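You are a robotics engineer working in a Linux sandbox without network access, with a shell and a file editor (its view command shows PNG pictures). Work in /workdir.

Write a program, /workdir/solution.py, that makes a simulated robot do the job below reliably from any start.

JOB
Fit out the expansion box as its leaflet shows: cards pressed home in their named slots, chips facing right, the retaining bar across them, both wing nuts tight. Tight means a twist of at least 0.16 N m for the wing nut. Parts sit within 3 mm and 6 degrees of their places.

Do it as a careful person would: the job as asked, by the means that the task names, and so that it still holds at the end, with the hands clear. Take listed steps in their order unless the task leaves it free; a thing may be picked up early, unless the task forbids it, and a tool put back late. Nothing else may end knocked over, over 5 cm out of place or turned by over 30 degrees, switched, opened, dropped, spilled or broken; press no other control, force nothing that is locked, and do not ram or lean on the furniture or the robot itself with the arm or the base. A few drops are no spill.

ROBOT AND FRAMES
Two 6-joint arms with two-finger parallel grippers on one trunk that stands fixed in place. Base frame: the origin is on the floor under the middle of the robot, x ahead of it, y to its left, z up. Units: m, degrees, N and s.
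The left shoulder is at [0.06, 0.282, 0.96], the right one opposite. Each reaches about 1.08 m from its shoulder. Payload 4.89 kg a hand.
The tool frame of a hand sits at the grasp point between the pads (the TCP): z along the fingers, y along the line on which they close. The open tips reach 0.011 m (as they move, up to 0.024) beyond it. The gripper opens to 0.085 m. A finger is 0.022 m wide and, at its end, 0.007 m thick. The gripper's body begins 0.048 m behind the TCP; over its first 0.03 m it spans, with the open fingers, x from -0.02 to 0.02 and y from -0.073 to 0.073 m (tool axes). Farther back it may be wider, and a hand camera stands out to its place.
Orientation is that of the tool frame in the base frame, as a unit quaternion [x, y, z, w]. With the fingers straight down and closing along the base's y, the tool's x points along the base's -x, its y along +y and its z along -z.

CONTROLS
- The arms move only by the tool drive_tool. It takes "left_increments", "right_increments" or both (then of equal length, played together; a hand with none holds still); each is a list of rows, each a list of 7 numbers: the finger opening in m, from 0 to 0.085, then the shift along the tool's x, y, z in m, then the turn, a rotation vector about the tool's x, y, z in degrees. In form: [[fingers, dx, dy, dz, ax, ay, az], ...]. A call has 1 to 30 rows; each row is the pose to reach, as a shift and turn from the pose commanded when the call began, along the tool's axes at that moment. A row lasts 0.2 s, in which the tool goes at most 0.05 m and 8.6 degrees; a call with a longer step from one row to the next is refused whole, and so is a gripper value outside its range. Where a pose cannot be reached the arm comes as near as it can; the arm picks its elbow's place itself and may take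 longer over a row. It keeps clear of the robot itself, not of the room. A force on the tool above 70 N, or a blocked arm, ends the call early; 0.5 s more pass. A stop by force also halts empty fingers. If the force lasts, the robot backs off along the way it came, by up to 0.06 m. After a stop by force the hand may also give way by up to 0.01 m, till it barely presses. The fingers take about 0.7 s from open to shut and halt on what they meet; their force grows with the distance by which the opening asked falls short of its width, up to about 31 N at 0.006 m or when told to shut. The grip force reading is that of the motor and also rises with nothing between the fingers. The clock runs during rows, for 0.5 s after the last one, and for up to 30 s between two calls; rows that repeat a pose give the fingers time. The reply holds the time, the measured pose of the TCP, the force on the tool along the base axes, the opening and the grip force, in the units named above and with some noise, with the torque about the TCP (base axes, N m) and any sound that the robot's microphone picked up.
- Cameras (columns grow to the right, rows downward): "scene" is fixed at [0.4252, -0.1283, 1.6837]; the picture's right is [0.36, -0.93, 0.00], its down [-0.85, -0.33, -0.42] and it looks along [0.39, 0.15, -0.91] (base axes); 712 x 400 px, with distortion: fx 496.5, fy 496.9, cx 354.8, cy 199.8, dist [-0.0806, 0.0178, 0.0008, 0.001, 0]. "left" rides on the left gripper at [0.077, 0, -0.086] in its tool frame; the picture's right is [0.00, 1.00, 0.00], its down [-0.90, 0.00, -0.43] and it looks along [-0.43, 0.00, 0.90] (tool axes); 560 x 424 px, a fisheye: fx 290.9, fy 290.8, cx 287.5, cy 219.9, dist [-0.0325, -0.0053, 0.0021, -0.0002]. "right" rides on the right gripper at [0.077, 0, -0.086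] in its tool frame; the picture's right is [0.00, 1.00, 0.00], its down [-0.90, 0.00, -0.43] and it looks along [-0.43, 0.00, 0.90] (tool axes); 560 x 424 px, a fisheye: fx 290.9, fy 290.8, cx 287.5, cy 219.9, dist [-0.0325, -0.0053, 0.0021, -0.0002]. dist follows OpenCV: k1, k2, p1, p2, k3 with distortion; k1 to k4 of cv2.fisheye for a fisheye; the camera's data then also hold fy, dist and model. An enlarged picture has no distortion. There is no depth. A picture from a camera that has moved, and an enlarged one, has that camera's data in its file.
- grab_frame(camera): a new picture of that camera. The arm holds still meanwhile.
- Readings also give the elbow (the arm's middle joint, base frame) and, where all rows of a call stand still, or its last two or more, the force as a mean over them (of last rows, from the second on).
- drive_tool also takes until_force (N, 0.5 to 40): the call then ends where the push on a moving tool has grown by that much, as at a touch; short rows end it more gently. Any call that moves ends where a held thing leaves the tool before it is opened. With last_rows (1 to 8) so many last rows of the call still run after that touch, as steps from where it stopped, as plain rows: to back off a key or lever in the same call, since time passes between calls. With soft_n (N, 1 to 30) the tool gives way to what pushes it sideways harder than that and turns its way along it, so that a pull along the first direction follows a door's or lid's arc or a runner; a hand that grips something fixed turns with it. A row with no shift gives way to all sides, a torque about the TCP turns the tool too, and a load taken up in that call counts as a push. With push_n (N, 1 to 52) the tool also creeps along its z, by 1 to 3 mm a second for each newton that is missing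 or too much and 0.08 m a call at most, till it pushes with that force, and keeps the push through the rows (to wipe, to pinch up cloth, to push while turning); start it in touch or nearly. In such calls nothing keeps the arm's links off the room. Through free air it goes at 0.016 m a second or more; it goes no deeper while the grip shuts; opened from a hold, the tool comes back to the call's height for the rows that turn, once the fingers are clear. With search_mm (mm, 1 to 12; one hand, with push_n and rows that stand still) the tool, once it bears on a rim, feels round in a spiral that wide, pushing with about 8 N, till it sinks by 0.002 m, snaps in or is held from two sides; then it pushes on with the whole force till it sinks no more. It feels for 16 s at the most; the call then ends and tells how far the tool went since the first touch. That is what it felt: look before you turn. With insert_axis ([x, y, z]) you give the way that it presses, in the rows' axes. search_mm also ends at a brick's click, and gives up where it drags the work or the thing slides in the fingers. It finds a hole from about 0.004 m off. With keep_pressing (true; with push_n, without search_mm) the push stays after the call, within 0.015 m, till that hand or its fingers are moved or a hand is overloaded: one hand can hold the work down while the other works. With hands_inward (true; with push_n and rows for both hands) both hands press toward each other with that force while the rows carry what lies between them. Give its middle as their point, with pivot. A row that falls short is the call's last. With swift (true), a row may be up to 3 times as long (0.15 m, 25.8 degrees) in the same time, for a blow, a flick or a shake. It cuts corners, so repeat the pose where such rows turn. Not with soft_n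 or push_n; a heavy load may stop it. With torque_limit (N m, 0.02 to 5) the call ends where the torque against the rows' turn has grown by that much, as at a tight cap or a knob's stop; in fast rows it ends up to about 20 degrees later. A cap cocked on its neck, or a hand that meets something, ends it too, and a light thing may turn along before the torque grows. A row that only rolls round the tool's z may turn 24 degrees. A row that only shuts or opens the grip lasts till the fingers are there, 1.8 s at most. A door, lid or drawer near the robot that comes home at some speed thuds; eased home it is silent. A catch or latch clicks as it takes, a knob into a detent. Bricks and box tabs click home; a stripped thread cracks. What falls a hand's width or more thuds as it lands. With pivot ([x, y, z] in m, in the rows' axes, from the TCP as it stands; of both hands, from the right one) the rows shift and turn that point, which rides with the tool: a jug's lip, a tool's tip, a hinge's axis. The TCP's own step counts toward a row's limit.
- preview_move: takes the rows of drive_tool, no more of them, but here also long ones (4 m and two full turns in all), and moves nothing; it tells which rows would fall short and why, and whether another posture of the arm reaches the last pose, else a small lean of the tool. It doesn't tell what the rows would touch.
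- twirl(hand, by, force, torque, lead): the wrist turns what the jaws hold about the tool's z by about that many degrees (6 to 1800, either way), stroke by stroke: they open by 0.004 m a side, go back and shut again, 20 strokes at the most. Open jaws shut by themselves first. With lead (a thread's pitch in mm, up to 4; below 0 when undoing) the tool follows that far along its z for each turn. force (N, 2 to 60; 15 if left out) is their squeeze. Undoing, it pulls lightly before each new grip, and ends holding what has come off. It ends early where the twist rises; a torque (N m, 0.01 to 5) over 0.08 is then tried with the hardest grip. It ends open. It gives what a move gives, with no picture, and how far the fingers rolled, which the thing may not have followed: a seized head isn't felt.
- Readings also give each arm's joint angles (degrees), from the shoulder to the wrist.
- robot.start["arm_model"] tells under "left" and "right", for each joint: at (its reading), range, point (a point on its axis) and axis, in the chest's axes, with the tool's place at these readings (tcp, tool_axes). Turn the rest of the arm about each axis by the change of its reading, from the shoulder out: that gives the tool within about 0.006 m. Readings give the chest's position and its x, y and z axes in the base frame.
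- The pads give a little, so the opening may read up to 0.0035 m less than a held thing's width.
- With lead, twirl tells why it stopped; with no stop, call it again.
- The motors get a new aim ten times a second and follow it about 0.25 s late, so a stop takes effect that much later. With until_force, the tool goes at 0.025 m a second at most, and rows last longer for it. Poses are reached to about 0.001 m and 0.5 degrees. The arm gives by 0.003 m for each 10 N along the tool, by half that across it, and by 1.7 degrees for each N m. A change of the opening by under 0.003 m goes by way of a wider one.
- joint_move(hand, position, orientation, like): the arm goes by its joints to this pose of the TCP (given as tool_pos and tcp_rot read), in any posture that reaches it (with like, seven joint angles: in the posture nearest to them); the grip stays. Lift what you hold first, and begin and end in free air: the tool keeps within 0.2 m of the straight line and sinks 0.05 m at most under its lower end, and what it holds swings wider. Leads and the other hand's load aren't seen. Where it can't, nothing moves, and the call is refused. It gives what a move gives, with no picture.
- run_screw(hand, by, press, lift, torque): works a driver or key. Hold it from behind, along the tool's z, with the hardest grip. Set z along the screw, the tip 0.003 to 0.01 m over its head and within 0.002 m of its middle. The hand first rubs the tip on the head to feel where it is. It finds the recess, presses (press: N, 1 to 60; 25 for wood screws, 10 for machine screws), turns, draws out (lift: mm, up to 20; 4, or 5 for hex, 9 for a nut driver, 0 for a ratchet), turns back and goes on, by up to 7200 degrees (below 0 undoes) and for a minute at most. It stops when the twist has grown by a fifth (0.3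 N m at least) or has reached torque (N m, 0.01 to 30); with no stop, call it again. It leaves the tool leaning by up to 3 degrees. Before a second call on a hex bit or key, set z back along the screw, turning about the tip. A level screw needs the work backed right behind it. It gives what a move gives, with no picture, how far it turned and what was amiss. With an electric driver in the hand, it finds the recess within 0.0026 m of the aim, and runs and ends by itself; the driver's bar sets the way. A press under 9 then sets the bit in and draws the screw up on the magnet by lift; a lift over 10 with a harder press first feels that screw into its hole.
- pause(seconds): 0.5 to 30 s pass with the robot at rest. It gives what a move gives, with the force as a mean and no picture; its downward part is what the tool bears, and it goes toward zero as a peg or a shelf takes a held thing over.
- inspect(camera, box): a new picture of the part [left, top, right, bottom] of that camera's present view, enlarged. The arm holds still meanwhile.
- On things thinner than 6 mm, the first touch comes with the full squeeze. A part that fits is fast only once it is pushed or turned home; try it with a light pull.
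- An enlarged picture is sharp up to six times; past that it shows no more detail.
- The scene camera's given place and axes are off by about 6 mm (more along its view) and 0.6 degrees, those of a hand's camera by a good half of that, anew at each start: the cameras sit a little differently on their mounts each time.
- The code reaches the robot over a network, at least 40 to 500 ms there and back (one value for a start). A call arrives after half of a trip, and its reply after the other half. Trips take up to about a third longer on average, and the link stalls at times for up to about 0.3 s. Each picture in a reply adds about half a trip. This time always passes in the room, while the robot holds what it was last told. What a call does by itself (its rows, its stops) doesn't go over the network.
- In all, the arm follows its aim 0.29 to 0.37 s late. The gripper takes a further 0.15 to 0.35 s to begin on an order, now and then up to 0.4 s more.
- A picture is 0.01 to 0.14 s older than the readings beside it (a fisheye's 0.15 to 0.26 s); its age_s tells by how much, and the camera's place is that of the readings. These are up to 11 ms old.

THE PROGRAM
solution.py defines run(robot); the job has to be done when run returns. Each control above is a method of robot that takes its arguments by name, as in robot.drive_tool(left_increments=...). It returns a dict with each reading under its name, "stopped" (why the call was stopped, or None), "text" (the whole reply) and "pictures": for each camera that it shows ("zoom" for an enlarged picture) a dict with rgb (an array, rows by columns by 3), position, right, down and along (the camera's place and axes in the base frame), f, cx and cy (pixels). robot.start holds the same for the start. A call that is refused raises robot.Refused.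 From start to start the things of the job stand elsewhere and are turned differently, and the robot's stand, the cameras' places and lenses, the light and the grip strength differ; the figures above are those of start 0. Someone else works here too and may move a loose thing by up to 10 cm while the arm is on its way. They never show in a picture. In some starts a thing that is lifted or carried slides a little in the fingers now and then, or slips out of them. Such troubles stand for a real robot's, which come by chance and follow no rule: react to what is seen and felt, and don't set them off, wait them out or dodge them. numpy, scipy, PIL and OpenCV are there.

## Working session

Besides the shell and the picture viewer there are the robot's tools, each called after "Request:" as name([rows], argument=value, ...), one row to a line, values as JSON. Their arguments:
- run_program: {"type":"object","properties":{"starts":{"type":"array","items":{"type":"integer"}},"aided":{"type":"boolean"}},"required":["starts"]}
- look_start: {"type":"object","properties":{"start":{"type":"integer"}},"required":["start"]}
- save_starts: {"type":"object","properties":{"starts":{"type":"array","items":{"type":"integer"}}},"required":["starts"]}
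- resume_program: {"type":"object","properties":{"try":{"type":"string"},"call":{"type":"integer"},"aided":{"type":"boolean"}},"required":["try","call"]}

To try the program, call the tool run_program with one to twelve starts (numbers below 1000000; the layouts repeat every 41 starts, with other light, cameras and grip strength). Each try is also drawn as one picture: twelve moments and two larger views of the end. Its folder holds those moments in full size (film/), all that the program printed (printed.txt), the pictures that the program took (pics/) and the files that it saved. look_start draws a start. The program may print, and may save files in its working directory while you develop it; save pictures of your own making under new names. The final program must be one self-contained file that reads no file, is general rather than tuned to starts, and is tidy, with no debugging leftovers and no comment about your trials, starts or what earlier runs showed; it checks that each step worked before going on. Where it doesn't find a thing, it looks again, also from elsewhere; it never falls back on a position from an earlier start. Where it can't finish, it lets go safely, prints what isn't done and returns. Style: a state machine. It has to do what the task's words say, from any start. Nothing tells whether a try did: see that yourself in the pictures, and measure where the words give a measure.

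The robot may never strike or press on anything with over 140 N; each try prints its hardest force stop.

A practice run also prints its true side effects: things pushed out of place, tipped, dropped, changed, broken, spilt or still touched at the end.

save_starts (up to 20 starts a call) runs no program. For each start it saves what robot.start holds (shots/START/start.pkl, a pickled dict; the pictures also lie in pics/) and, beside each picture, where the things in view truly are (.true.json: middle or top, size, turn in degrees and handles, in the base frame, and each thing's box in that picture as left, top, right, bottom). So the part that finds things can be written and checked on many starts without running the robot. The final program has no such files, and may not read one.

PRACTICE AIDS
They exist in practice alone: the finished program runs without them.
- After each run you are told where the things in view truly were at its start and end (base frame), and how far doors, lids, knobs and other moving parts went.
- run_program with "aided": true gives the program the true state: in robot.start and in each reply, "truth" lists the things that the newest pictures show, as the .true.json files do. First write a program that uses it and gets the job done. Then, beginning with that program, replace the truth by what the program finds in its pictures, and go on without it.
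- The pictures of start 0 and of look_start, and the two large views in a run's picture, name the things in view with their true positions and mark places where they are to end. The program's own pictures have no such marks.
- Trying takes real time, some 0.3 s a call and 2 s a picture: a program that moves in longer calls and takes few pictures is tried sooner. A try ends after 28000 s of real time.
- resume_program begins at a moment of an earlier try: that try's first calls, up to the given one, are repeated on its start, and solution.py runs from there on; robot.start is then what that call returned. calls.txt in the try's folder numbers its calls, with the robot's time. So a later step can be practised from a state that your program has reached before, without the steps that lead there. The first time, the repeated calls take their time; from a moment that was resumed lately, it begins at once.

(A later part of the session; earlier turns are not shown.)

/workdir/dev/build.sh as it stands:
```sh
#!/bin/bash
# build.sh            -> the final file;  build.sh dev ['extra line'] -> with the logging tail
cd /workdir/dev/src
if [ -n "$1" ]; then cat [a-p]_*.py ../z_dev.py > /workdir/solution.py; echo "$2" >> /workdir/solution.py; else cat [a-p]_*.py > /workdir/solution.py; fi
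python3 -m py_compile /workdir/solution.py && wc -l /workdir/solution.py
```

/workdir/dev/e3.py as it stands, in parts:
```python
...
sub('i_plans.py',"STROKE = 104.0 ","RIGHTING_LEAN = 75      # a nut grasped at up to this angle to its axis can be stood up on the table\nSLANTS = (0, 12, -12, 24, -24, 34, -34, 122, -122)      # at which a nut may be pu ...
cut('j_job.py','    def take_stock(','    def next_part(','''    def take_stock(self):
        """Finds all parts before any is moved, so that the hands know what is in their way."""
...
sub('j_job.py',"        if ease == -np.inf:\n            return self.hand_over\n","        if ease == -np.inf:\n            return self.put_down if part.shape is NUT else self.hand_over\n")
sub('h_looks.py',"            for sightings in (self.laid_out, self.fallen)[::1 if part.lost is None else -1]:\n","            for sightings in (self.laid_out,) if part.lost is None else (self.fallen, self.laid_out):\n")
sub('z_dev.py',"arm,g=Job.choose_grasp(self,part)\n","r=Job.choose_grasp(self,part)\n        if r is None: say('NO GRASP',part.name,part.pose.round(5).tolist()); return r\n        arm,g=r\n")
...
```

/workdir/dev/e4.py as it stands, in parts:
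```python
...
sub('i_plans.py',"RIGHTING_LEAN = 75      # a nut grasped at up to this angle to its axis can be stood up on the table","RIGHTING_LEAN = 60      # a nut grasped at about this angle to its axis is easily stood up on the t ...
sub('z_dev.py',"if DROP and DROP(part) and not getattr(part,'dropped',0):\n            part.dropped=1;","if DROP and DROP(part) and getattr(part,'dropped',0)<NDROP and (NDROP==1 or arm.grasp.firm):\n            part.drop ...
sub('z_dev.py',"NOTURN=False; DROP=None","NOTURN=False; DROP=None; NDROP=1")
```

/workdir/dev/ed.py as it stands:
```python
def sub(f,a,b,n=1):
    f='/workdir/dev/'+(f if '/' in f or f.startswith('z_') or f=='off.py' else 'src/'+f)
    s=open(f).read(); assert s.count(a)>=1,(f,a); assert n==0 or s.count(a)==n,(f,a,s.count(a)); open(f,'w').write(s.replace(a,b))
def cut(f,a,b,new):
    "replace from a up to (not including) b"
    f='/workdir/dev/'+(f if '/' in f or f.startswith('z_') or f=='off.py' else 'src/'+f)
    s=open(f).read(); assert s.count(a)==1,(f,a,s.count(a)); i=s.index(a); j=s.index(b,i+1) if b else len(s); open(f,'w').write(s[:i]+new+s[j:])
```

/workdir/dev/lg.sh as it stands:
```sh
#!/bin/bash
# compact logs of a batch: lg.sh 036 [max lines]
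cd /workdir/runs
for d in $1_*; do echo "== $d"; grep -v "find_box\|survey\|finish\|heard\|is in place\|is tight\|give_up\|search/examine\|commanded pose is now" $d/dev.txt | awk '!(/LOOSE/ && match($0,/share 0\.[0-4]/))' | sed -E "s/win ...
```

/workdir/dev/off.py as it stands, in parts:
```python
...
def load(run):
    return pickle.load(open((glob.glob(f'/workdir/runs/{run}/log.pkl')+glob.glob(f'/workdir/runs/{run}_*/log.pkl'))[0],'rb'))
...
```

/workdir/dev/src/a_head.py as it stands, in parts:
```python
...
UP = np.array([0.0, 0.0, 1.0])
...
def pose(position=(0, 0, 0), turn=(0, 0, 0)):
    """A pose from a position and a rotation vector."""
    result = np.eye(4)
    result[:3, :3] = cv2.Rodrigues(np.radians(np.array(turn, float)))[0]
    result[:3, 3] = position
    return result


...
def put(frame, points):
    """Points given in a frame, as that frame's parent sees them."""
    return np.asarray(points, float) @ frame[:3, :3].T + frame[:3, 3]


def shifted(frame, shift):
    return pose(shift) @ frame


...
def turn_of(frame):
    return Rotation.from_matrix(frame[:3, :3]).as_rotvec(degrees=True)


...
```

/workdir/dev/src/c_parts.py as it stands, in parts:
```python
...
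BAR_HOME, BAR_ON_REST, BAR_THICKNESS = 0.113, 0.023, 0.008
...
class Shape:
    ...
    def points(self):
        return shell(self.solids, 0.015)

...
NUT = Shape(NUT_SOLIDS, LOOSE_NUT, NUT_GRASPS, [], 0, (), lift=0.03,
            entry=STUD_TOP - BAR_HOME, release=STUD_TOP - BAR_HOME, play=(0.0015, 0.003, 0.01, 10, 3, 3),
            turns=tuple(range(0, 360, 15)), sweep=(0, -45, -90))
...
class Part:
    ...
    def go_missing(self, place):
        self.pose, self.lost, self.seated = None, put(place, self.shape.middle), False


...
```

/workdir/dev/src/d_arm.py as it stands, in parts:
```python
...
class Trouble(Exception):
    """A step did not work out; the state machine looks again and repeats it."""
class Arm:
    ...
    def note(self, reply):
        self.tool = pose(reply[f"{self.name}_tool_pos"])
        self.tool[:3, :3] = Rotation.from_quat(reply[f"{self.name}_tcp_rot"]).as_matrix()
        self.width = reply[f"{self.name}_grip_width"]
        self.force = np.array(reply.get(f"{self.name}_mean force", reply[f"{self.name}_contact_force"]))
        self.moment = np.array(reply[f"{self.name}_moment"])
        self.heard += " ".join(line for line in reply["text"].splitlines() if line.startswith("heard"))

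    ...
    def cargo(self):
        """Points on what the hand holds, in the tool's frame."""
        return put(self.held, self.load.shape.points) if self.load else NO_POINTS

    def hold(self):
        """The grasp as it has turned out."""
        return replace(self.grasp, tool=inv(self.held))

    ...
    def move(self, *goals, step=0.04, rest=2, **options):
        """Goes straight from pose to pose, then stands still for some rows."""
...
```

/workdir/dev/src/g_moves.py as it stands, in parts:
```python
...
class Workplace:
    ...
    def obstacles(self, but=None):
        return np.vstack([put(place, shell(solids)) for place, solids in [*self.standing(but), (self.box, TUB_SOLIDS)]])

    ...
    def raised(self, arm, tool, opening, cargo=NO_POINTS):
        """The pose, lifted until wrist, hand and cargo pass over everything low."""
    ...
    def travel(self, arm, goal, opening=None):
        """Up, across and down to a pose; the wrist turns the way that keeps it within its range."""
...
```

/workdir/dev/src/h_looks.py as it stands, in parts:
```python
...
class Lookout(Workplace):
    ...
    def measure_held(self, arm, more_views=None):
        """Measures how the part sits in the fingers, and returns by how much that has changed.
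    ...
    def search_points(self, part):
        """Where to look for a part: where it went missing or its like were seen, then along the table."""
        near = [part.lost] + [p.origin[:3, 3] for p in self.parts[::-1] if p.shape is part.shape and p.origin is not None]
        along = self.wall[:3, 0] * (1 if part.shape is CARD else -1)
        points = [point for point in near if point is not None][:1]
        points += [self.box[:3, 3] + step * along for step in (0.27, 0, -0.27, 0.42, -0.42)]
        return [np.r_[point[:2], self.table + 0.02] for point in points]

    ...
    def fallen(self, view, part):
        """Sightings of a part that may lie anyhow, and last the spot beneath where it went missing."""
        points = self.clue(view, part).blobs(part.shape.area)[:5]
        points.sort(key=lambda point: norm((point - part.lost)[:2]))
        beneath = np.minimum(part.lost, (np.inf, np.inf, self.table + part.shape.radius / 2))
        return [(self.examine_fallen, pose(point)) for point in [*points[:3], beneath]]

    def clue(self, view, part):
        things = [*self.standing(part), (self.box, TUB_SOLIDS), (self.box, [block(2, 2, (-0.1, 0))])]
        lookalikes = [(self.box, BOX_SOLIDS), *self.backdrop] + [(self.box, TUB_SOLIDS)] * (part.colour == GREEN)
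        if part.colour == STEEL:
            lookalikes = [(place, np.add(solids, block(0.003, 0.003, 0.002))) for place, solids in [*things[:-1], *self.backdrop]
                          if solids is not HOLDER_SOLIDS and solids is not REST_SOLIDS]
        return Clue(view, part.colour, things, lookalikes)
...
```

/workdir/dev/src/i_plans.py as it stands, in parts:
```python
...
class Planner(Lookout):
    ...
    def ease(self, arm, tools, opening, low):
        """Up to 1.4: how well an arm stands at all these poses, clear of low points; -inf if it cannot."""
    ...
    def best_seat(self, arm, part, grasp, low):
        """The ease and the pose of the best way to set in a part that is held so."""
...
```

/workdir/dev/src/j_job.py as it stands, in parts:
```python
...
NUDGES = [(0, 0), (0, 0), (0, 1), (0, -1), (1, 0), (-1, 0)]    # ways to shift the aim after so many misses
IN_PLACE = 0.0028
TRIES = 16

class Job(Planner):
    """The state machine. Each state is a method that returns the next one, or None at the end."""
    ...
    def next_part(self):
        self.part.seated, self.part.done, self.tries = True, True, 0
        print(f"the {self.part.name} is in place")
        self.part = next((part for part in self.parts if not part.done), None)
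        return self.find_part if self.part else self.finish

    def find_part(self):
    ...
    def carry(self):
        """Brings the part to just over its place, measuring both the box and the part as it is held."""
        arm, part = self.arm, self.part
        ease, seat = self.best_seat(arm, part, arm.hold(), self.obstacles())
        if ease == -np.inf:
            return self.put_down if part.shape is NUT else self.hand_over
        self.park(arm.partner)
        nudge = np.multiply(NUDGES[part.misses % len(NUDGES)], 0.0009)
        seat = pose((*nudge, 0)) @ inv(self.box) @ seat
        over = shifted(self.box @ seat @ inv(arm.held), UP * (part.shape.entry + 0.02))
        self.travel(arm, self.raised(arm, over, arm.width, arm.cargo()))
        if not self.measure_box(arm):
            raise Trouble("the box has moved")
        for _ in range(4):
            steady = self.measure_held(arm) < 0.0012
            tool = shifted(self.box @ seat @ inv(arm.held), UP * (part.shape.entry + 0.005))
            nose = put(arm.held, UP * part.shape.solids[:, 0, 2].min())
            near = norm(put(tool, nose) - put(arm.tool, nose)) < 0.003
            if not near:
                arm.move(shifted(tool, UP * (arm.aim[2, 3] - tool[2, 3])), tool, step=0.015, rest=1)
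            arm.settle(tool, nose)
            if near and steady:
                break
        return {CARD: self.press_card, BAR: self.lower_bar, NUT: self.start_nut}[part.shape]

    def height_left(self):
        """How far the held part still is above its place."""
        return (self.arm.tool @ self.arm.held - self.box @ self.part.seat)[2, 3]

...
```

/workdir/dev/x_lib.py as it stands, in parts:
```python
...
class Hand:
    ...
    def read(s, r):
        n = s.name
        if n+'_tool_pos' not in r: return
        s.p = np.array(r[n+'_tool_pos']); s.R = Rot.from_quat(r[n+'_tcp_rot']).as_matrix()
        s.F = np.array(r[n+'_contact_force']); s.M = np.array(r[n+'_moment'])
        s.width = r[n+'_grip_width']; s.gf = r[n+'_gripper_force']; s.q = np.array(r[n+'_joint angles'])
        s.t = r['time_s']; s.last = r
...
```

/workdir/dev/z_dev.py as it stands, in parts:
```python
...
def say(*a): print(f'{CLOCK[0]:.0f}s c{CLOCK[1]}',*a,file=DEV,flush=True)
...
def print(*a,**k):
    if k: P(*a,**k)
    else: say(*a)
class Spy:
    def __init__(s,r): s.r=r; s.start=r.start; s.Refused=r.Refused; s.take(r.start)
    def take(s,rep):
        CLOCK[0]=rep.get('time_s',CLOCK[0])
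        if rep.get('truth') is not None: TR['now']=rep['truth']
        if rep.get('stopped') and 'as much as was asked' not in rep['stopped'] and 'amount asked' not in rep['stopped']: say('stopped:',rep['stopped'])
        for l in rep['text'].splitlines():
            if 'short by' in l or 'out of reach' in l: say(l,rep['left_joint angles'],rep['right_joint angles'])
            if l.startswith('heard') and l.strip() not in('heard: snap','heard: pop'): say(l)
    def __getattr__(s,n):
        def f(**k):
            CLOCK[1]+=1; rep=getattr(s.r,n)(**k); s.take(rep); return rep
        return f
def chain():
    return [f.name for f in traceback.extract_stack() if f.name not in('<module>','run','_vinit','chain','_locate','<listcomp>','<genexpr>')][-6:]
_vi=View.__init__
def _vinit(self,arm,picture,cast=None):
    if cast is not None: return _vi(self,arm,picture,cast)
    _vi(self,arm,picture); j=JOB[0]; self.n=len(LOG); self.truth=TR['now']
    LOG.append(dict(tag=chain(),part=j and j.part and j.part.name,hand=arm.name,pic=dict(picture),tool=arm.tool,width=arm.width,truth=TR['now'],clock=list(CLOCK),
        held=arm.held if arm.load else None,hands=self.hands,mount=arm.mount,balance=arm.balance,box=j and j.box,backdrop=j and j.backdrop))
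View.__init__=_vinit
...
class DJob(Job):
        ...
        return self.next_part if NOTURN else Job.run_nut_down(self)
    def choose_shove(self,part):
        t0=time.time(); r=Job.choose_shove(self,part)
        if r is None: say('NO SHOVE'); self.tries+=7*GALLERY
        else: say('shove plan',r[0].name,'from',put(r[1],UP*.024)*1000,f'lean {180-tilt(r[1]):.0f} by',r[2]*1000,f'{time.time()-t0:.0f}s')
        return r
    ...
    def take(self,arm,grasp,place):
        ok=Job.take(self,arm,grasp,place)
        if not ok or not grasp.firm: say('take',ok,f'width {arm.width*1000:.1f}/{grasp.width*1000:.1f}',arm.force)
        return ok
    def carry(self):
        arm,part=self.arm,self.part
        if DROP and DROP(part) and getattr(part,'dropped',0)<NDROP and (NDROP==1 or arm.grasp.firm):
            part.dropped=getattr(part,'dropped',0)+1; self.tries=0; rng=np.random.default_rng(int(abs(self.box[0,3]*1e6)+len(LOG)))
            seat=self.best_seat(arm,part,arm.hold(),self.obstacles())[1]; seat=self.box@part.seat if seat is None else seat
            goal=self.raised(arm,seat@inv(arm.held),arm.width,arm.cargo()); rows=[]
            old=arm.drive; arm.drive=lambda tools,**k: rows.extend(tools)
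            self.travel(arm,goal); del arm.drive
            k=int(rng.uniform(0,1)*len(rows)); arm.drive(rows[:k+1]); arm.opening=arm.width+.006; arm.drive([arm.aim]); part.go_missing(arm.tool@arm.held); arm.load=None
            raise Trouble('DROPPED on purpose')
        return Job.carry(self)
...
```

```bash
cd /workdir/dev; ./lg.sh 042 200 | grep -v "card\|measure_held\| bar \|LOOSE.*share 0.[56]" | awk '{k=$0; sub(/^[0-9]+s /,"",k); if(k!=p) print; p=k}' | cut -c1-110
```

```text
== 042_start73
629s T carry DROPPED on purpose
635s fit76 v96 search/seen_in_box/measure left nut share 0.39 moved [-0.4 -2.0 -7.8] [ 2.5 -3.0 95.7] err [ -5
651s LOOSE fit86 v98-100 nut share 0.94 err [-0.2 -0.2 0.8] yaw -0.3 tilt 90.6/90 20s
651s grasp left nut left mk w32 at [-1.3 4.2 5.2] lean 71 cost 0.18 world lean 20 0s
682s put_down left nut left
683s spot [684.4 262.6 741.1] tilt 11 lean 60 25s
720s LOOSE fit98 v104-106 nut share 0.97 err [-0.4 -0.2 0.5] yaw -0.1 tilt 0.4/0 23s
755s T carry DROPPED on purpose
775s LOOSE fit109 v109-111 nut share 0.97 err [-0.3 -0.0 0.4] yaw 0.6 tilt 0.9/0 57s
819s T carry DROPPED on purpose
839s LOOSE fit120 v114-116 nut share 0.96 err [-0.4 0.5 0.5] yaw -0.1 tilt 0.2/0 45s
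942s T carry DROPPED on purpose
1094s NOT FOUND right nut [[0.74, 0.037, 0.861] -101.0 0
== 042_start74
611s T carry DROPPED on purpose
630s LOOSE fit87 v100-102 nut share 0.96 err [-0.6 -0.1 0.3] yaw -0.1 tilt 0.2/0 23s
664s T carry DROPPED on purpose
683s LOOSE fit98 v105-107 nut share 0.98 err [-0.4 0.0 0.1] yaw -0.0 tilt 32.5/32 9s
683s NO GRASP left nut
683s NO SHOVE
714s LOOSE fit108 v109-111 nut share 0.98 err [-0.4 0.1 0.4] yaw -0.1 tilt 32.3/32 35s
714s NO GRASP left nut
714s NO SHOVE
== 042_start75
568s T carry DROPPED on purpose
584s LOOSE fit82 v94-96 nut share 0.98 err [0.2 0.4 1.0] yaw 0.5 tilt 1.7/0 21s
584s grasp left nut left firm w13 at [6.1 0.0 7.1] lean 40 cost 0.30 world lean 38 2s
629s T carry DROPPED on purpose
635s fit85 v99 search/seen_in_box/measure left nut share 0.49 moved [0.4 1.2 4.7] [-2.1 1.6 61.9] err [-38.9 -
650s LOOSE fit95 v101-103 nut share 0.95 err [0.0 0.1 1.1] yaw 0.5 tilt 91.1/90 27s
650s grasp left nut left mk w33 at [ 1.7 -5.6 19.4] lean 101 cost 2.21 world lean 10 1s
684s put_down left nut left
685s spot [604.4 170.3 745.7] tilt 52 lean 48 4s
719s LOOSE fit107 v107-109 nut share 0.97 err [-0.3 -0.2 0.4] yaw -0.3 tilt 122.1/122 47s
719s grasp left nut left mk w33 at [-0.0 -2.1 5.0] lean 82 cost 0.94 world lean 40 1s
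752s put_down left nut left
754s spot [619.2 170.4 745.1] tilt 34 lean 48 8s
786s LOOSE fit119 v113-115 nut share 0.94 err [ 0.2 -0.2 0.5] yaw 0.6 tilt 1.0/0 75s
823s T carry DROPPED on purpose
841s LOOSE fit130 v118-120 nut share 0.97 err [0.3 0.4 0.3] yaw 0.1 tilt 0.0/0 37s
925s T carry DROPPED on purpose
942s LOOSE fit145 v127-129 nut share 0.99 err [0.1 0.4 1.0] yaw 0.2 tilt 91.9/90 45s
942s NO GRASP right nut
942s NO SHOVE
980s LOOSE fit155 v131-133 nut share 0.95 err [0.0 0.5 1.2] yaw -0.2 tilt 85.2/90 39s
980s NO GRASP right nut
980s NO SHOVE
== 042_start77
538s fit72 v92 pick/measure left nut share 0.07 moved [ 0.6 -0.7 0.0] [-0.0 -0.0 -6.5] err [ -4.4 -70.0 0.5] y
538s T pick the left nut is not where it was
555s LOOSE fit82 v94-96 nut share 0.98 err [-0.0 0.2 0.3] yaw 0.5 tilt 1.8/0 17s
584s T carry DROPPED on purpose
606s T try_thread the left nut did not take its thread
611s T carry DROPPED on purpose
617s grasp left nut left firm w33 at [0.0 0.0 2.0] lean 0 cost 0.00 world lean 0 0s
632s T try_thread the left nut did not take its thread
637s T carry DROPPED on purpose
642s grasp left nut left firm w33 at [0.0 0.0 2.0] lean 0 cost 0.00 world lean 0 0s
655s T try_thread the left nut did not take its thread
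715s T carry DROPPED on purpose
733s LOOSE fit106 v112-114 nut share 0.98 err [ 0.1 -0.3 0.5] yaw 0.0 tilt 0.2/0 38s
733s grasp right nut left firm w33 at [-0.0 -7.5 4.7] lean 20 cost 0.00 world lean 20 10s
771s T carry DROPPED on purpose
982s NOT FOUND right nut [[0.872, 0.067, 0.008] -174.0 180
== 042_start79
635s T carry DROPPED on purpose
726s NOT FOUND left nut [[0.741, 0.147, 0.763] 2.0 53
== 042_start80
596s T carry DROPPED on purpose
662s LOOSE fit86 v98-100 nut share 0.99 err [ 0.4 -0.1 0.1] yaw -0.2 tilt 1.3/1 31s
702s T carry DROPPED on purpose
713s fit89 v103 search/seen_in_box/measure left nut share 0.56 moved [ 0.9 -0.8 -3.0] [-1.5 -3.0 88.2] err [ 3
727s LOOSE fit99 v105-107 nut share 0.98 err [0.2 0.4 0.5] yaw 0.2 tilt 90.2/90 9s
727s NO GRASP right nut
727s NO SHOVE
760s LOOSE fit109 v109-111 nut share 1.00 err [0.1 0.5 1.0] yaw -0.2 tilt 90.8/90 30s
760s NO GRASP right nut
760s NO SHOVE
== 042_start83
614s T carry DROPPED on purpose
634s LOOSE fit82 v94-96 nut share 0.95 err [-0.6 -0.4 0.3] yaw -0.5 tilt 0.5/0 11s
663s T carry DROPPED on purpose
683s LOOSE fit93 v99-101 nut share 0.96 err [-0.9 -0.1 0.4] yaw -0.0 tilt 90.5/90 44s
683s grasp left nut left mk w33 at [0.7 2.5 5.0] lean 60 cost 0.00 world lean 30 2s
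719s put_down left nut left
720s spot [884.2 232.6 743.0] tilt 27 lean 32 8s
753s LOOSE fit105 v105-107 nut share 0.98 err [-0.1 0.3 0.2] yaw 0.0 tilt 0.0/0 68s
790s T carry DROPPED on purpose
818s T try_thread the left nut did not take its thread
850s grasp right nut left firm w33 at [-0.0 -7.3 5.4] lean 25 cost 0.00 world lean 25 18s
888s T carry DROPPED on purpose
921s T try_thread the right nut did not take its thread
926s T carry DROPPED on purpose
932s grasp right nut right firm w33 at [0.0 0.0 2.0] lean 0 cost 0.00 world lean 1 0s
948s T try_thread the right nut did not take its thread
953s T carry DROPPED on purpose
959s grasp right nut right firm w33 at [0.0 0.0 2.0] lean 0 cost 0.00 world lean 1 1s
977s T try_thread the right nut did not take its thread
== 042_start88
594s T carry DROPPED on purpose
620s T try_thread the left nut did not take its thread
624s T carry DROPPED on purpose
630s grasp left nut right firm w33 at [0.0 0.0 2.0] lean 0 cost 0.00 world lean 1 0s
644s T try_thread the left nut did not take its thread
649s T carry DROPPED on purpose
655s grasp left nut right firm w33 at [0.0 0.0 2.0] lean 0 cost 0.00 world lean 1 1s
675s T try_thread the left nut did not take its thread
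724s T carry DROPPED on purpose
764s LOOSE fit110 v109-111 nut share 0.94 err [5.3 8.9 7.2] yaw -46.4 tilt 110.2/21 17s
764s NO GRASP right nut
764s NO SHOVE
1038s NOT FOUND right nut [[0.594, -0.428, 0.867] 161.0 0
== 042_start92
597s T carry DROPPED on purpose
731s NOT FOUND left nut [[0.736, 0.302, 0.748] 90.0 0
== 042_start93
508s meeting [800.7 73.4 994.2] tilt 45 mk w4 at [ -0.0 -33.0 -55.5] lean 90 cost 0.29 gap 18 2s
542s meeting [800.9 72.1 993.5] tilt 48 firm w12 at [ 0.0 1.7 -27.9] lean 5 cost 0.10 gap 18 3s
721s T carry DROPPED on purpose
728s fit89 v100 search/seen_in_box/measure left nut share 0.56 moved [0.1 0.8 2.5] [-1.8 -9.1 90.2] err [-42.3
744s LOOSE fit99 v102-104 nut share 0.97 err [0.2 0.8 0.8] yaw -0.3 tilt 90.3/90 76s
744s grasp left nut left mk w33 at [-1.8 -6.0 5.7] lean 80 cost 0.82 world lean 10 1s
785s put_down left nut left
787s spot [722.7 -29.5 745.5] tilt 32 lean 48 35s
828s LOOSE fit111 v108-110 nut share 0.97 err [-0.1 0.6 0.2] yaw 0.1 tilt 0.0/0 46s
868s T carry DROPPED on purpose
887s LOOSE fit122 v113-115 nut share 0.96 err [-0.4 -0.1 0.6] yaw -0.2 tilt 0.0/0 54s
927s T carry DROPPED on purpose
1123s NOT FOUND left nut [[0.743, 0.132, 0.76] -177.0 0
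== 042_start96
622s T carry DROPPED on purpose
638s LOOSE fit95 v101-103 nut share 0.95 err [-0.1 0.1 0.6] yaw 0.3 tilt 0.4/0 27s
672s T carry DROPPED on purpose
690s LOOSE fit106 v106-108 nut share 0.97 err [0.0 0.2 0.2] yaw -0.1 tilt 0.0/0 16s
718s T carry DROPPED on purpose
736s LOOSE fit117 v111-113 nut share 0.94 err [ 0.4 -0.3 0.1] yaw 0.4 tilt 0.0/0 42s
812s T carry the right nut slipped out of the left hand
830s LOOSE fit132 v120-122 nut share 0.95 err [-0.4 -0.1 0.9] yaw -0.3 tilt 0.6/0 48s
869s T carry DROPPED on purpose
969s NOT FOUND right nut [[0.749, 0.087, 0.867] 78.0 0
== 042_start98
656s T carry DROPPED on purpose
673s LOOSE fit95 v104-106 nut share 0.98 err [ 0.0 -0.4 0.7] yaw -0.0 tilt 1.2/0 49s
706s T carry DROPPED on purpose
723s LOOSE fit106 v109-111 nut share 0.98 err [-0.7 -0.2 0.3] yaw 0.7 tilt 122.6/122 53s
723s grasp left nut left mk w33 at [-0.1 -2.6 13.9] lean 123 cost 4.83 world lean 0 12s
760s T pick the left nut slipped out of the left hand
780s LOOSE fit117 v114-116 nut share 0.98 err [-0.3 0.1 0.0] yaw -0.3 tilt 122.1/122 55s
780s grasp left nut left mk w33 at [-0.0 4.5 7.2] lean 112 cost 3.44 world lean 10 1s
814s put_down left nut left
815s spot [927.4 164.0 747.5] tilt 104 lean 8 9s
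846s LOOSE fit129 v120-122 nut share 0.97 err [-0.1 -0.5 0.3] yaw -0.4 tilt 89.0/90 34s
846s grasp left nut left mk w33 at [ 1.8 -6.3 19.2] lean 99 cost 2.07 world lean 10 0s
880s put_down left nut left
881s spot [928.4 163.3 745.3] tilt 52 lean 48 7s
913s LOOSE fit141 v126-128 nut share 0.96 err [-0.4 -0.6 0.8] yaw 0.1 tilt 0.2/0 27s
954s T carry DROPPED on purpose
972s LOOSE fit152 v131-133 nut share 0.97 err [-0.2 -0.3 0.6] yaw -0.2 tilt 0.4/0 38s
1053s T carry DROPPED on purpose
1285s NOT FOUND right nut [[0.79, -0.068, 0.861] 77.0 0
```

```bash
cd /workdir/dev; cat > t46.py <<'E'
from off import *
for r in sorted(glob.glob('/workdir/runs/0[34][0-9]_*')):
    if not os.path.exists(r+'/log.pkl') or os.path.basename(r)[:3] not in('040','041','042','035'): continue
    L,F=load(os.path.basename(r)); out=[]
    for k,f in enumerate(F):
        if 'nut' in f['name'] and 'measure_held' in f['tag']:
            d=(f['place']-f['guess'])[:3,3]*1000
            if abs(d[2])>1.5: out.append(f"{d[2]:.1f}/{norm(turn_of(inv(f['guess'])@f['place'])):.0f}deg")
    if out: print(os.path.basename(r),out)
E
python t46.py; cd ../runs; grep -h -B0 "held thing left" 04[012]_*/dev.txt | cut -c1-70; grep -A3 "nut slipped" 040_start4[34]/dev.txt | cut -c1-170
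```

```text
035_start11 ['-1.8/1deg']
035_start27 ['-3.8/1deg']
035_start28 ['-2.2/1deg']
035_start31 ['-1.7/0deg']
040_start45 ['-2.0/1deg']
040_start46 ['-1.5/0deg', '-4.1/0deg']
040_start48 ['-1.8/1deg', '-2.1/1deg']
040_start53 ['-1.6/2deg']
040_start56 ['-3.8/1deg']
041_start59 ['-1.6/1deg']
041_start63 ['-1.6/0deg', '-2.1/0deg']
041_start70 ['-3.8/1deg']
041_start71 ['-1.9/0deg']
042_start83 ['-1.7/1deg']
828s c515 stopped: stopped in row 14 (left hand): the held thing left 
--
892s c531 stopped: stopped in row 10 (left hand): the held thing left 
--
258s c173 stopped: stopped in row 24 (right hand): the held thing left
--
803s c533 stopped: stopped in row 12 (right hand): the held thing left
--
478s c312 stopped: stopped in row 2 (right hand): the held thing left 
--
514s c357 stopped: stopped in row 3 (left hand): the held thing left t
--
812s c534 stopped: stopped in row 12 (left hand): the held thing left 
--
197s c118 stopped: stopped in row 15 (right hand): the held thing left
040_start43/dev.txt:828s c515 TROUBLE carry the right wing nut slipped out of the left hand
040_start43/dev.txt-847s c531 LOOSE fit98 v104-106 wing nut share 0.91 at [811.6 253.3 740.9] err [ 0.6  0.4 -0.4] yaw 0.4 tilt 0.6/0 12s
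040_start43/dev.txt-1085s c662 the right wing nut is tight at 0.24 N m
040_start43/dev.txt-1088s c664 the right wing nut is in place
--
040_start44/dev.txt:892s c531 TROUBLE carry the right wing nut slipped out of the left hand
040_start44/dev.txt-914s c547 LOOSE fit89 v101-103 wing nut share 0.97 at [943.8 277.0 742.6] err [-0.6 -0.4  0.3] yaw 0.3 tilt 90.3/90 10s
040_start44/dev.txt-914s c547 grasp right wing nut left makeshift w33 at [-1.8  6.0  5.7] lean 80 cost 0.82 world lean 10 0s
040_start44/dev.txt-945s c559 take True width 32.2/32.5 [-0.2  0.4  1.6]
```

```bash
cd /workdir/dev; cat > e15.py <<'E'
from ed import *
sub('j_job.py','''        self.part = next((part for part in self.parts if not part.done), None)
        return self.find_part if self.part else self.finish
''','''        left = [part for part in self.parts if not part.done]
        if left and left[0].shape is NUT:       # the far stud first, while the way along the bar is free
            left.sort(key=lambda nut, store=self.search_points(left[0])[0]: -norm(put(self.box, nut.seat[:3, 3]) - store))
        self.part = left[0] if left else None
        return self.find_part if left else self.finish
''')
sub('j_job.py','''        over = shifted(self.box @ seat @ inv(arm.held), UP * (part.shape.entry + 0.02))
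        self.travel(arm, self.raised(arm, over, arm.width, arm.cargo()))
''','''        if part.shape is not NUT or not self.follow_bar(arm, seat):
            over = shifted(self.box @ seat @ inv(arm.held), UP * (part.shape.entry + 0.02))
            self.travel(arm, self.raised(arm, over, arm.width, arm.cargo()))
''')
sub('j_job.py','''    def height_left(self):
''','''    def follow_bar(self, arm, seat):
        """Brings a nut in from the nearer end of the box and low along the bar, not across the open tub.
        Returns whether the arm can go that way."""
        x, y, _ = put(inv(self.box), (arm.aim @ arm.held)[:3, 3])
        first = x if abs(x) < GATE and abs(y) < 0.02 else np.copysign(GATE, x)
        way = [self.box @ pose((along, 0, NUT.entry + 0.005)) @ seat for along in np.linspace(first - seat[0, 3], 0, 9)]
        if self.ease(arm, way @ inv(arm.held), arm.width, self.obstacles()) == -np.inf:
            return False
        self.travel(arm, self.raised(arm, way[0] @ inv(arm.held), arm.width, arm.cargo()))
        self.measure_held(arm)
        arm.move(way[0] @ inv(arm.held), way[-1] @ inv(arm.held), step=0.012)
        return True

    def height_left(self):
''')
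sub('j_job.py','''IN_PLACE = 0.0028
''','''GATE = 0.15             # from the box's middle to a point just beyond its end
IN_PLACE = 0.0028
''')
sub('h_looks.py','''        beneath = np.minimum(part.lost, (np.inf, np.inf, self.table + part.shape.radius / 2))
        return [(self.examine_fallen, pose(point)) for point in [*points[:3], beneath]]
''','''        beneath = np.minimum(part.lost, (np.inf, np.inf, self.table + part.shape.radius / 2))
        sightings = [(self.examine_fallen, pose(point)) for point in [*points[:3], beneath]]
        x, y, _ = put(inv(self.box), part.lost)
        if part.shape is NUT and abs(x) < 0.14 and abs(y) < 0.04:
            on_bar = [(self.examine_nut, self.box @ pose((along, 0, BAR_HOME)))
                      for along in (x, x - 0.03, x + 0.03) if abs(along) < 0.12]
            sightings = on_bar[:1] + sightings[:-1] + on_bar[1:] + sightings[-1:]
        return sightings
''')
sub('h_looks.py','''        """Sightings of a part that may lie anyhow, and last the spot beneath where it went missing."""''',
'''        """Sightings of a part that may lie anyhow, and the spots beneath where it went missing."""''')
E
python e15.py; cat > e16.py <<'E'
s=open('z_dev.py').read()
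s=s.replace('''        def f(**k):
            CLOCK[1]+=1;''','''        def f(**k):
            if HAZ[0] and n=='drive_tool':
                arm,rng,rate=HAZ[0]; rows=k.get(arm.name+'_increments',[]); prev=[0]*7
                for i,r in enumerate(rows):
                    if norm(np.subtract(r,prev)[1:4])>.004 and rng.uniform()<rate:
                        rows=[list(q) for q in rows[:i+2]]; rows[-1][0]=arm.width+.008; rows[i][0]=arm.width+.008; HAZ[0]=None
                        CLOCK[1]+=1; rep=s.r.drive_tool(**{arm.name+'_increments':rows}); s.take(rep); arm.note(rep); arm.aim=arm.tool; arm.still=False; arm.opening=rows[-1][0]
                        P_=arm.tool@arm.held; arm.load.go_missing(P_); arm.load.dropped=getattr(arm.load,'dropped',0)+1; arm.load=None; JOB[0].tries=0
                        raise Trouble(f'DROPPED at {put(inv(JOB[0].box),P_[:3,3])*1000}')
                    prev=r
            CLOCK[1]+=1;''')
s=s.replace("class Spy:","HAZ=[None]; RATE=0\nclass Spy:")
s=s.replace('''        if DROP and DROP(part) and getattr''','''        if RATE and DROP(part) and getattr(part,'dropped',0)<NDROP and arm.grasp.firm and self.best_seat(arm,part,arm.hold(),self.obstacles())[1] is not None:
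            HAZ[0]=(arm,np.random.default_rng(int(abs(self.box[0,3]*1e6)+len(LOG))),RATE)
            try: return Job.carry(self)
            finally: HAZ[0]=None
        if not RATE and DROP and DROP(part) and getattr''')
s=s.replace('''    def choose_shove(self,part):''','''    def follow_bar(self,arm,seat):
        ok=Job.follow_bar(self,arm,seat)
        if not ok: say('NO GLIDE',self.part.name)
        return ok
    def choose_shove(self,part):''')
open('z_dev.py','w').write(s)
E
python e16.py; grep -n "examined" src/h_looks.py
```

```text
164:        examined = []
171:                    earlier = [spot for way, spot in examined if way == examine and norm(spot - guess[:3, 3]) < 0.02]
173:                        examined.append((examine, guess[:3, 3]))
```

```bash
cd /workdir/dev; ./build.sh dev "NOTURN=True; GALLERY=True; TRIES=12; NDROP=3; RATE=1/30; CAP=1700; DROP=lambda p: p.shape is NUT"; python -c "import ast;ast.parse(open('/workdir/solution.py').read())"
```

```text
2439 /workdir/solution.py
```

Request:
run_program(starts=[106,109,110,113,117,119,95,97,89,82], aided=true)

```text
start 106: the program ran to its end; ended at 960 s after 613 calls; force stops 0; side effects: none; picture: runs/043_start106/film.png
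truly, at the start (base frame, m): expansion box middle [0.856, 0.042, 0.8], turned -102.0 degrees; retaining bar middle [0.858, 0.31, 0.759], turned 6.0 degrees; memory card middle [0.802, -0.251, 0.788], turned -97.0 degrees; video card middle [0.815, -0.141, 0.788], turned 83.0 degrees; sound card middle [0.798, -0.286, 0.788], turned -97.0 degrees; disk card middle [0.81, -0.179, 0.788], turned -97.0 degrees; printer card middle [0.806, -0.213, 0.788], turned 83.0 degrees; wing nut middle [0.777, 0.441, 0.748], turned 21.0 degrees; wing nut middle [0.936, 0.431, 0.748], turned -36.0 degrees; card holder middle [0.806, -0.214, 0.752], turned -97.0 degrees; bar rest middle [0.858, 0.31, 0.747], turned -84.0 degrees; microswitch middle [0.633, -0.59, 0.745], turned 70.0 degrees
truly, at the end (base frame, m): expansion box middle [0.856, 0.042, 0.8], turned -102.0 degrees; retaining bar middle [0.864, 0.04, 0.849], turned -102.0 degrees; memory card middle [0.879, 0.111, 0.801], turned -102.0 degrees; video card middle [0.871, 0.076, 0.801], turned -102.0 degrees; sound card middle [0.864, 0.041, 0.801], turned -102.0 degrees; disk card middle [0.857, 0.005, 0.801], turned -102.0 degrees; printer card middle [0.849, -0.03, 0.801], turned -102.0 degrees; wing nut middle [0.885, 0.142, 0.867], turned 168.0 degrees; wing nut middle [0.843, -0.061, 0.867], turned -177.0 degrees; microswitch middle [0.633, -0.59, 0.745], turned 70.0 degrees; folded club t-shirt middle [0.582, 0.688, 0.771], turned -89.0 degrees
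3 troubles; left: [] [959.8, 613] 131 views 1318s real

start 109: the program ran to its end; ended at 908 s after 467 calls; force stops 0; side effects: none; picture: runs/043_start109/film.png
truly, at the start (base frame, m): expansion box middle [0.878, -0.003, 0.8], turned -93.0 degrees; retaining bar middle [0.893, 0.249, 0.759], turned -12.0 degrees; memory card middle [0.785, -0.312, 0.788], turned -106.0 degrees; video card middle [0.816, -0.206, 0.788], turned 74.0 degrees; sound card middle [0.775, -0.347, 0.788], turned -106.0 degrees; disk card middle [0.805, -0.243, 0.788], turned -106.0 degrees; printer card middle [0.796, -0.276, 0.788], turned 74.0 degrees; wing nut middle [0.947, 0.406, 0.748], turned -21.0 degrees; wing nut middle [0.769, 0.348, 0.748], turned -85.0 degrees; bar rest middle [0.893, 0.249, 0.747], turned -102.0 degrees; card holder middle [0.795, -0.277, 0.752], turned -106.0 degrees
truly, at the end (base frame, m): expansion box middle [0.877, -0.003, 0.8], turned -93.0 degrees; retaining bar middle [0.885, -0.003, 0.849], turned -93.0 degrees; memory card middle [0.889, 0.069, 0.801], turned -93.0 degrees; video card middle [0.888, 0.033, 0.801], turned -93.0 degrees; sound card middle [0.886, -0.003, 0.801], turned -93.0 degrees; disk card middle [0.884, -0.039, 0.801], turned -93.0 degrees; printer card middle [0.882, -0.075, 0.801], turned -93.0 degrees; wing nut middle [0.881, -0.107, 0.867], turned -152.0 degrees; wing nut middle [0.891, 0.101, 0.867], turned -168.0 degrees; folded club t-shirt middle [0.582, 0.638, 0.771], turned -89.0 degrees; folded club t-shirt middle [0.585, 0.642, 0.75], turned -91.0 degrees
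1 troubles; left: [] [907.8, 467] 109 views 1148s real

start 110: the program ran to its end; ended at 775 s after 437 calls; force stops 0; side effects: none; picture: runs/043_start110/film.png
truly, at the start (base frame, m): expansion box middle [0.46, -0.527, 0.8], turned -123.0 degrees; retaining bar middle [0.588, -0.374, 0.759], turned -67.0 degrees; memory card middle [0.187, -0.723, 0.788], turned -153.0 degrees; video card middle [0.285, -0.673, 0.788], turned 27.0 degrees; sound card middle [0.155, -0.74, 0.788], turned -153.0 degrees; disk card middle [0.251, -0.691, 0.788], turned -153.0 degrees; printer card middle [0.221, -0.706, 0.788], turned 27.0 degrees; wing nut middle [0.599, -0.255, 0.748], turned -85.0 degrees; wing nut middle [0.729, -0.358, 0.748], turned -90.0 degrees; card holder middle [0.22, -0.706, 0.752], turned -153.0 degrees; expansion box leaflet middle [0.546, -0.709, 0.889], turned -134.0 degrees; folded club t-shirt middle [0.721, 0.11, 0.771], turned -134.0 degrees
truly, at the end (base frame, m): expansion box middle [0.46, -0.527, 0.8], turned -124.0 degrees; retaining bar middle [0.468, -0.531, 0.849], turned 56.0 degrees; memory card middle [0.507, -0.471, 0.801], turned -123.0 degrees; video card middle [0.487, -0.501, 0.801], turned -123.0 degrees; sound card middle [0.467, -0.531, 0.801], turned -123.0 degrees; disk card middle [0.447, -0.561, 0.801], turned -123.0 degrees; printer card middle [0.427, -0.592, 0.801], turned -124.0 degrees; wing nut middle [0.524, -0.445, 0.867], turned 162.0 degrees; wing nut middle [0.41, -0.618, 0.867], turned 131.0 degrees; card holder middle [0.22, -0.706, 0.752], turned -153.0 degrees; stick shaft middle [-0.075, -0.993, 0.788], turned -135.0 degrees
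0 troubles; left: [] [774.8, 437] 99 views 1118s real

start 113: the program ran to its end; ended at 862 s after 535 calls; force stops 0; side effects: none; picture: runs/043_start113/film.png
truly, at the start (base frame, m): expansion box middle [0.799, 0.145, 0.8], turned 88.0 degrees; retaining bar middle [0.863, 0.352, 0.759], turned -14.0 degrees; memory card middle [0.859, -0.229, 0.788], turned -69.0 degrees; video card middle [0.82, -0.127, 0.788], turned 111.0 degrees; sound card middle [0.872, -0.263, 0.788], turned -69.0 degrees; disk card middle [0.833, -0.162, 0.788], turned -69.0 degrees; printer card middle [0.846, -0.194, 0.788], turned 111.0 degrees; wing nut middle [0.823, 0.424, 0.748], turned 14.0 degrees; wing nut middle [0.863, 0.461, 0.748], turned 5.0 degrees; card holder middle [0.846, -0.195, 0.752], turned -69.0 degrees; microswitch middle [0.633, -0.539, 0.745], turned 70.0 degrees; stick shaft middle [0.799, -0.605, 0.788], turned -90.0 degrees
truly, at the end (base frame, m): expansion box middle [0.799, 0.145, 0.8], turned 88.0 degrees; retaining bar middle [0.79, 0.146, 0.849], turned -92.0 degrees; memory card middle [0.787, 0.073, 0.801], turned 88.0 degrees; video card middle [0.789, 0.109, 0.801], turned 88.0 degrees; sound card middle [0.79, 0.145, 0.801], turned 88.0 degrees; disk card middle [0.792, 0.181, 0.801], turned 88.0 degrees; printer card middle [0.793, 0.217, 0.801], turned 88.0 degrees; wing nut middle [0.786, 0.041, 0.867], turned 163.0 degrees; wing nut middle [0.795, 0.249, 0.867], turned 178.0 degrees; folded club t-shirt middle [0.582, 0.738, 0.771], turned -89.0 degrees; microswitch middle [0.633, -0.539, 0.745], turned 70.0 degrees; microswitch middle [0.624, -0.608, 0.745], turned -165.0 degrees; folded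 club t-shirt middle [0.585, 0.742, 0.75], turned -91.0 degrees
1 troubles; left: [] [861.5, 535] 117 views 1249s real

start 117: the program ran to its end; ended at 1014 s after 496 calls; force stops 0; side effects: none; picture: runs/043_start117/film.png
truly, at the start (base frame, m): expansion box middle [0.823, 0.15, 0.8], turned -85.0 degrees; retaining bar middle [0.808, 0.355, 0.759], turned -20.0 degrees; memory card middle [0.853, -0.17, 0.788], turned -101.0 degrees; video card middle [0.873, -0.061, 0.788], turned 79.0 degrees; sound card middle [0.846, -0.205, 0.788], turned -101.0 degrees; disk card middle [0.866, -0.099, 0.788], turned -101.0 degrees; printer card middle [0.86, -0.132, 0.788], turned 79.0 degrees; wing nut middle [0.852, 0.451, 0.748], turned 110.0 degrees; wing nut middle [1.02, 0.466, 0.748], turned 142.0 degrees; microswitch middle [0.624, -0.609, 0.745], turned -165.0 degrees; microswitch middle [0.633, -0.54, 0.745], turned 70.0 degrees; bar rest middle [0.808, 0.355, 0.747], turned -110.0 degrees; microswitch middle [0.685, -0.601, 0.745], turned 10.0 degrees; joystick case middle [0.662, -0.82, 0.765], turned -90.0 degrees; gate plate middle [0.759, -0.605, 0.761], turned -90.0 degrees
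truly, at the end (base frame, m): expansion box middle [0.823, 0.15, 0.8], turned -85.0 degrees; retaining bar middle [0.832, 0.15, 0.849], turned 95.0 degrees; memory card middle [0.825, 0.223, 0.801], turned -85.0 degrees; video card middle [0.828, 0.187, 0.801], turned -85.0 degrees; sound card middle [0.831, 0.151, 0.801], turned -84.0 degrees; disk card middle [0.835, 0.115, 0.801], turned -85.0 degrees; printer card middle [0.838, 0.079, 0.801], turned -84.0 degrees; wing nut middle [0.822, 0.254, 0.867], turned -10.0 degrees; wing nut middle [0.841, 0.047, 0.867], turned -8.0 degrees; microswitch middle [0.633, -0.54, 0.745], turned 70.0 degrees; microswitch middle [0.624, -0.609, 0.745], turned -165.0 degrees
1 troubles; left: [] [1014.0, 496] 111 views 1315s real

start 119: the program ran to its end; ended at 1631 s after 890 calls; force stops 0; side effects: none; picture: runs/043_start119/film.png
truly, at the start (base frame, m): expansion box middle [0.776, 0.096, 0.8], turned -91.0 degrees; retaining bar middle [0.798, 0.277, 0.759], turned -12.0 degrees; memory card middle [0.79, -0.193, 0.788], turned -89.0 degrees; video card middle [0.787, -0.082, 0.788], turned 91.0 degrees; sound card middle [0.79, -0.229, 0.788], turned -89.0 degrees; disk card middle [0.788, -0.121, 0.788], turned -89.0 degrees; printer card middle [0.789, -0.154, 0.788], turned 91.0 degrees; wing nut middle [0.77, 0.409, 0.748], turned 170.0 degrees; wing nut middle [0.957, 0.448, 0.748], turned 177.0 degrees; card holder middle [0.789, -0.156, 0.752], turned -89.0 degrees; bar rest middle [0.798, 0.277, 0.747], turned -102.0 degrees; microswitch middle [0.583, -0.54, 0.745], turned 70.0 degrees
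truly, at the end (base frame, m): expansion box middle [0.75, -0.045, 0.8], turned -75.0 degrees; retaining bar middle [0.758, -0.043, 0.849], turned -75.0 degrees; memory card middle [0.739, 0.027, 0.801], turned -75.0 degrees; video card middle [0.748, -0.008, 0.801], turned -75.0 degrees; sound card middle [0.758, -0.042, 0.801], turned -75.0 degrees; disk card middle [0.767, -0.077, 0.801], turned -74.0 degrees; printer card middle [0.777, -0.112, 0.802], turned -75.0 degrees; wing nut middle [0.789, 0.183, 0.746], turned -141.0 degrees; wing nut middle [0.73, 0.058, 0.866], turned -157.0 degrees; microswitch middle [0.583, -0.54, 0.745], turned 70.0 degrees; microswitch middle [0.574, -0.609, 0.745], turned -165.0 degrees; microswitch middle [0.635, -0.601, 0.745], turned 10.0 degrees
10 troubles; left: [] [1630.5, 890] 224 views 2140s real

start 95: the program ran to its end; ended at 799 s after 451 calls; force stops 0; side effects: none; picture: runs/043_start95/film.png
truly, at the start (base frame, m): expansion box middle [0.453, 0.52, 0.8], turned -139.0 degrees; retaining bar middle [0.342, 0.609, 0.759], turned 49.0 degrees; memory card middle [0.661, 0.313, 0.788], turned -23.0 degrees; video card middle [0.559, 0.356, 0.788], turned 157.0 degrees; sound card middle [0.694, 0.3, 0.788], turned -23.0 degrees; disk card middle [0.595, 0.341, 0.788], turned -23.0 degrees; printer card middle [0.626, 0.328, 0.788], turned 157.0 degrees; wing nut middle [0.245, 0.713, 0.748], turned 132.0 degrees; wing nut middle [0.277, 0.759, 0.748], turned -171.0 degrees; bar rest middle [0.342, 0.609, 0.747], turned -41.0 degrees; expansion box leaflet middle [0.638, 0.616, 0.889], turned -47.0 degrees; microswitch middle [0.794, -0.111, 0.745], turned 115.0 degrees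; card holder middle [0.627, 0.328, 0.752], turned -23.0 degrees; microswitch middle [0.836, -0.166, 0.745], turned -120.0 degrees
truly, at the end (base frame, m): expansion box middle [0.453, 0.519, 0.8], turned -139.0 degrees; retaining bar middle [0.458, 0.512, 0.849], turned 41.0 degrees; memory card middle [0.513, 0.56, 0.801], turned -139.0 degrees; video card middle [0.485, 0.536, 0.801], turned -139.0 degrees; sound card middle [0.458, 0.513, 0.801], turned -139.0 degrees; disk card middle [0.431, 0.489, 0.801], turned -139.0 degrees; printer card middle [0.404, 0.466, 0.801], turned -139.0 degrees; wing nut middle [0.38, 0.445, 0.867], turned 26.0 degrees; wing nut middle [0.537, 0.581, 0.867], turned 86.0 degrees
1 troubles; left: [] [799.1, 451] 101 views 1047s real

start 97: the program ran to its end; ended at 706 s after 449 calls; force stops 0; side effects: none; picture: runs/043_start97/film.png
truly, at the start (base frame, m): expansion box middle [0.476, -0.495, 0.8], turned -42.0 degrees; retaining bar middle [0.582, -0.377, 0.759], turned -75.0 degrees; memory card middle [0.273, -0.639, 0.788], turned -130.0 degrees; video card middle [0.345, -0.555, 0.788], turned 50.0 degrees; sound card middle [0.25, -0.667, 0.788], turned -130.0 degrees; disk card middle [0.32, -0.584, 0.788], turned -130.0 degrees; printer card middle [0.298, -0.61, 0.788], turned 50.0 degrees; wing nut middle [0.703, -0.282, 0.748], turned -88.0 degrees; wing nut middle [0.812, -0.325, 0.748], turned 119.0 degrees; folded club t-shirt middle [0.721, 0.11, 0.771], turned -134.0 degrees; folded club t-shirt middle [0.726, 0.111, 0.75], turned -136.0 degrees; stick shaft middle [-0.075, -0.993, 0.788], turned -135.0 degrees; gate plate middle [-0.103, -0.964, 0.761], turned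 -135.0 degrees; parts rest middle [-0.091, -0.977, 0.749], turned -135.0 degrees; card holder middle [0.297, -0.611, 0.752], turned -130.0 degrees
truly, at the end (base frame, m): expansion box middle [0.475, -0.494, 0.8], turned -42.0 degrees; retaining bar middle [0.481, -0.488, 0.849], turned 138.0 degrees; memory card middle [0.428, -0.44, 0.801], turned -43.0 degrees; video card middle [0.455, -0.464, 0.801], turned -43.0 degrees; sound card middle [0.481, -0.488, 0.801], turned -42.0 degrees; disk card middle [0.508, -0.512, 0.801], turned -42.0 degrees; printer card middle [0.535, -0.536, 0.801], turned -42.0 degrees; wing nut middle [0.404, -0.418, 0.867], turned 153.0 degrees; wing nut middle [0.558, -0.558, 0.867], turned 3.0 degrees; stick shaft middle [-0.075, -0.993, 0.788], turned -135.0 degrees
3 troubles; left: [] [705.6, 449] 104 views 1013s real

start 89: the program ran to its end; ended at 1105 s after 646 calls; force stops 0; side effects: none; picture: runs/043_start89/film.png
truly, at the start (base frame, m): expansion box middle [0.738, 0.062, 0.8], turned 96.0 degrees; retaining bar middle [0.821, 0.283, 0.759], turned -1.0 degrees; memory card middle [0.716, -0.234, 0.788], turned -97.0 degrees; video card middle [0.729, -0.124, 0.788], turned 83.0 degrees; sound card middle [0.712, -0.269, 0.788], turned -97.0 degrees; disk card middle [0.725, -0.162, 0.788], turned -97.0 degrees; printer card middle [0.721, -0.196, 0.788], turned 83.0 degrees; wing nut middle [0.682, 0.333, 0.748], turned 1.0 degrees; wing nut middle [0.733, 0.381, 0.748], turned -31.0 degrees; bar rest middle [0.821, 0.283, 0.747], turned -91.0 degrees; card holder middle [0.721, -0.197, 0.752], turned -97.0 degrees; expansion box leaflet middle [0.903, 0.013, 0.889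], turned -93.0 degrees; microswitch middle [0.533, -0.589, 0.745], turned 70.0 degrees; stick shaft middle [0.699, -0.655, 0.788], turned -90.0 degrees; gate plate middle [0.659, -0.655, 0.761], turned -90.0 degrees; microswitch middle [0.585, -0.651, 0.745], turned 10.0 degrees
truly, at the end (base frame, m): expansion box middle [0.738, 0.062, 0.8], turned 96.0 degrees; retaining bar middle [0.729, 0.061, 0.849], turned -84.0 degrees; memory card middle [0.737, -0.01, 0.802], turned 96.0 degrees; video card middle [0.733, 0.026, 0.801], turned 96.0 degrees; sound card middle [0.729, 0.061, 0.801], turned 96.0 degrees; disk card middle [0.726, 0.097, 0.801], turned 96.0 degrees; printer card middle [0.722, 0.133, 0.801], turned 96.0 degrees; wing nut middle [0.74, -0.042, 0.867], turned 66.0 degrees; wing nut middle [0.719, 0.165, 0.867], turned -96.0 degrees; microswitch middle [0.533, -0.589, 0.745], turned 70.0 degrees; folded club t-shirt middle [0.482, 0.688, 0.771], turned -89.0 degrees; microswitch middle [0.524, -0.658, 0.745], turned -165.0 degrees
5 troubles; left: [] [1104.5, 646] 131 views 1375s real

start 82: the program ran to its end; ended at 892 s after 456 calls; force stops 0; side effects: none; picture: runs/043_start82/film.png
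truly, at the start (base frame, m): expansion box middle [0.739, 0.086, 0.8], turned -97.0 degrees; retaining bar middle [0.744, 0.257, 0.759], turned 5.0 degrees; memory card middle [0.787, -0.206, 0.788], turned -70.0 degrees; video card middle [0.75, -0.103, 0.788], turned 110.0 degrees; sound card middle [0.799, -0.24, 0.788], turned -70.0 degrees; disk card middle [0.763, -0.139, 0.788], turned -70.0 degrees; printer card middle [0.774, -0.17, 0.788], turned 110.0 degrees; wing nut middle [0.706, 0.346, 0.748], turned -75.0 degrees; wing nut middle [0.763, 0.357, 0.748], turned 61.0 degrees; bar rest middle [0.744, 0.257, 0.747], turned -85.0 degrees; card holder middle [0.775, -0.171, 0.752], turned -70.0 degrees
truly, at the end (base frame, m): expansion box middle [0.739, 0.086, 0.8], turned -97.0 degrees; retaining bar middle [0.747, 0.086, 0.849], turned -97.0 degrees; memory card middle [0.756, 0.156, 0.801], turned -97.0 degrees; video card middle [0.752, 0.12, 0.801], turned -97.0 degrees; sound card middle [0.747, 0.085, 0.801], turned -97.0 degrees; disk card middle [0.743, 0.049, 0.801], turned -97.0 degrees; printer card middle [0.738, 0.013, 0.802], turned -97.0 degrees; wing nut middle [0.735, -0.019, 0.867], turned 158.0 degrees; wing nut middle [0.76, 0.188, 0.867], turned -6.0 degrees; folded club t-shirt middle [0.482, 0.688, 0.771], turned -89.0 degrees; folded club t-shirt middle [0.485, 0.692, 0.75], turned -91.0 degrees; microswitch middle [0.533, -0.59, 0.745], turned 70.0 degrees; microswitch middle [0.524, -0.659, 0.745], turned -165.0 degrees
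1 troubles; left: [] [891.7, 456] 105 views 1154s real
```

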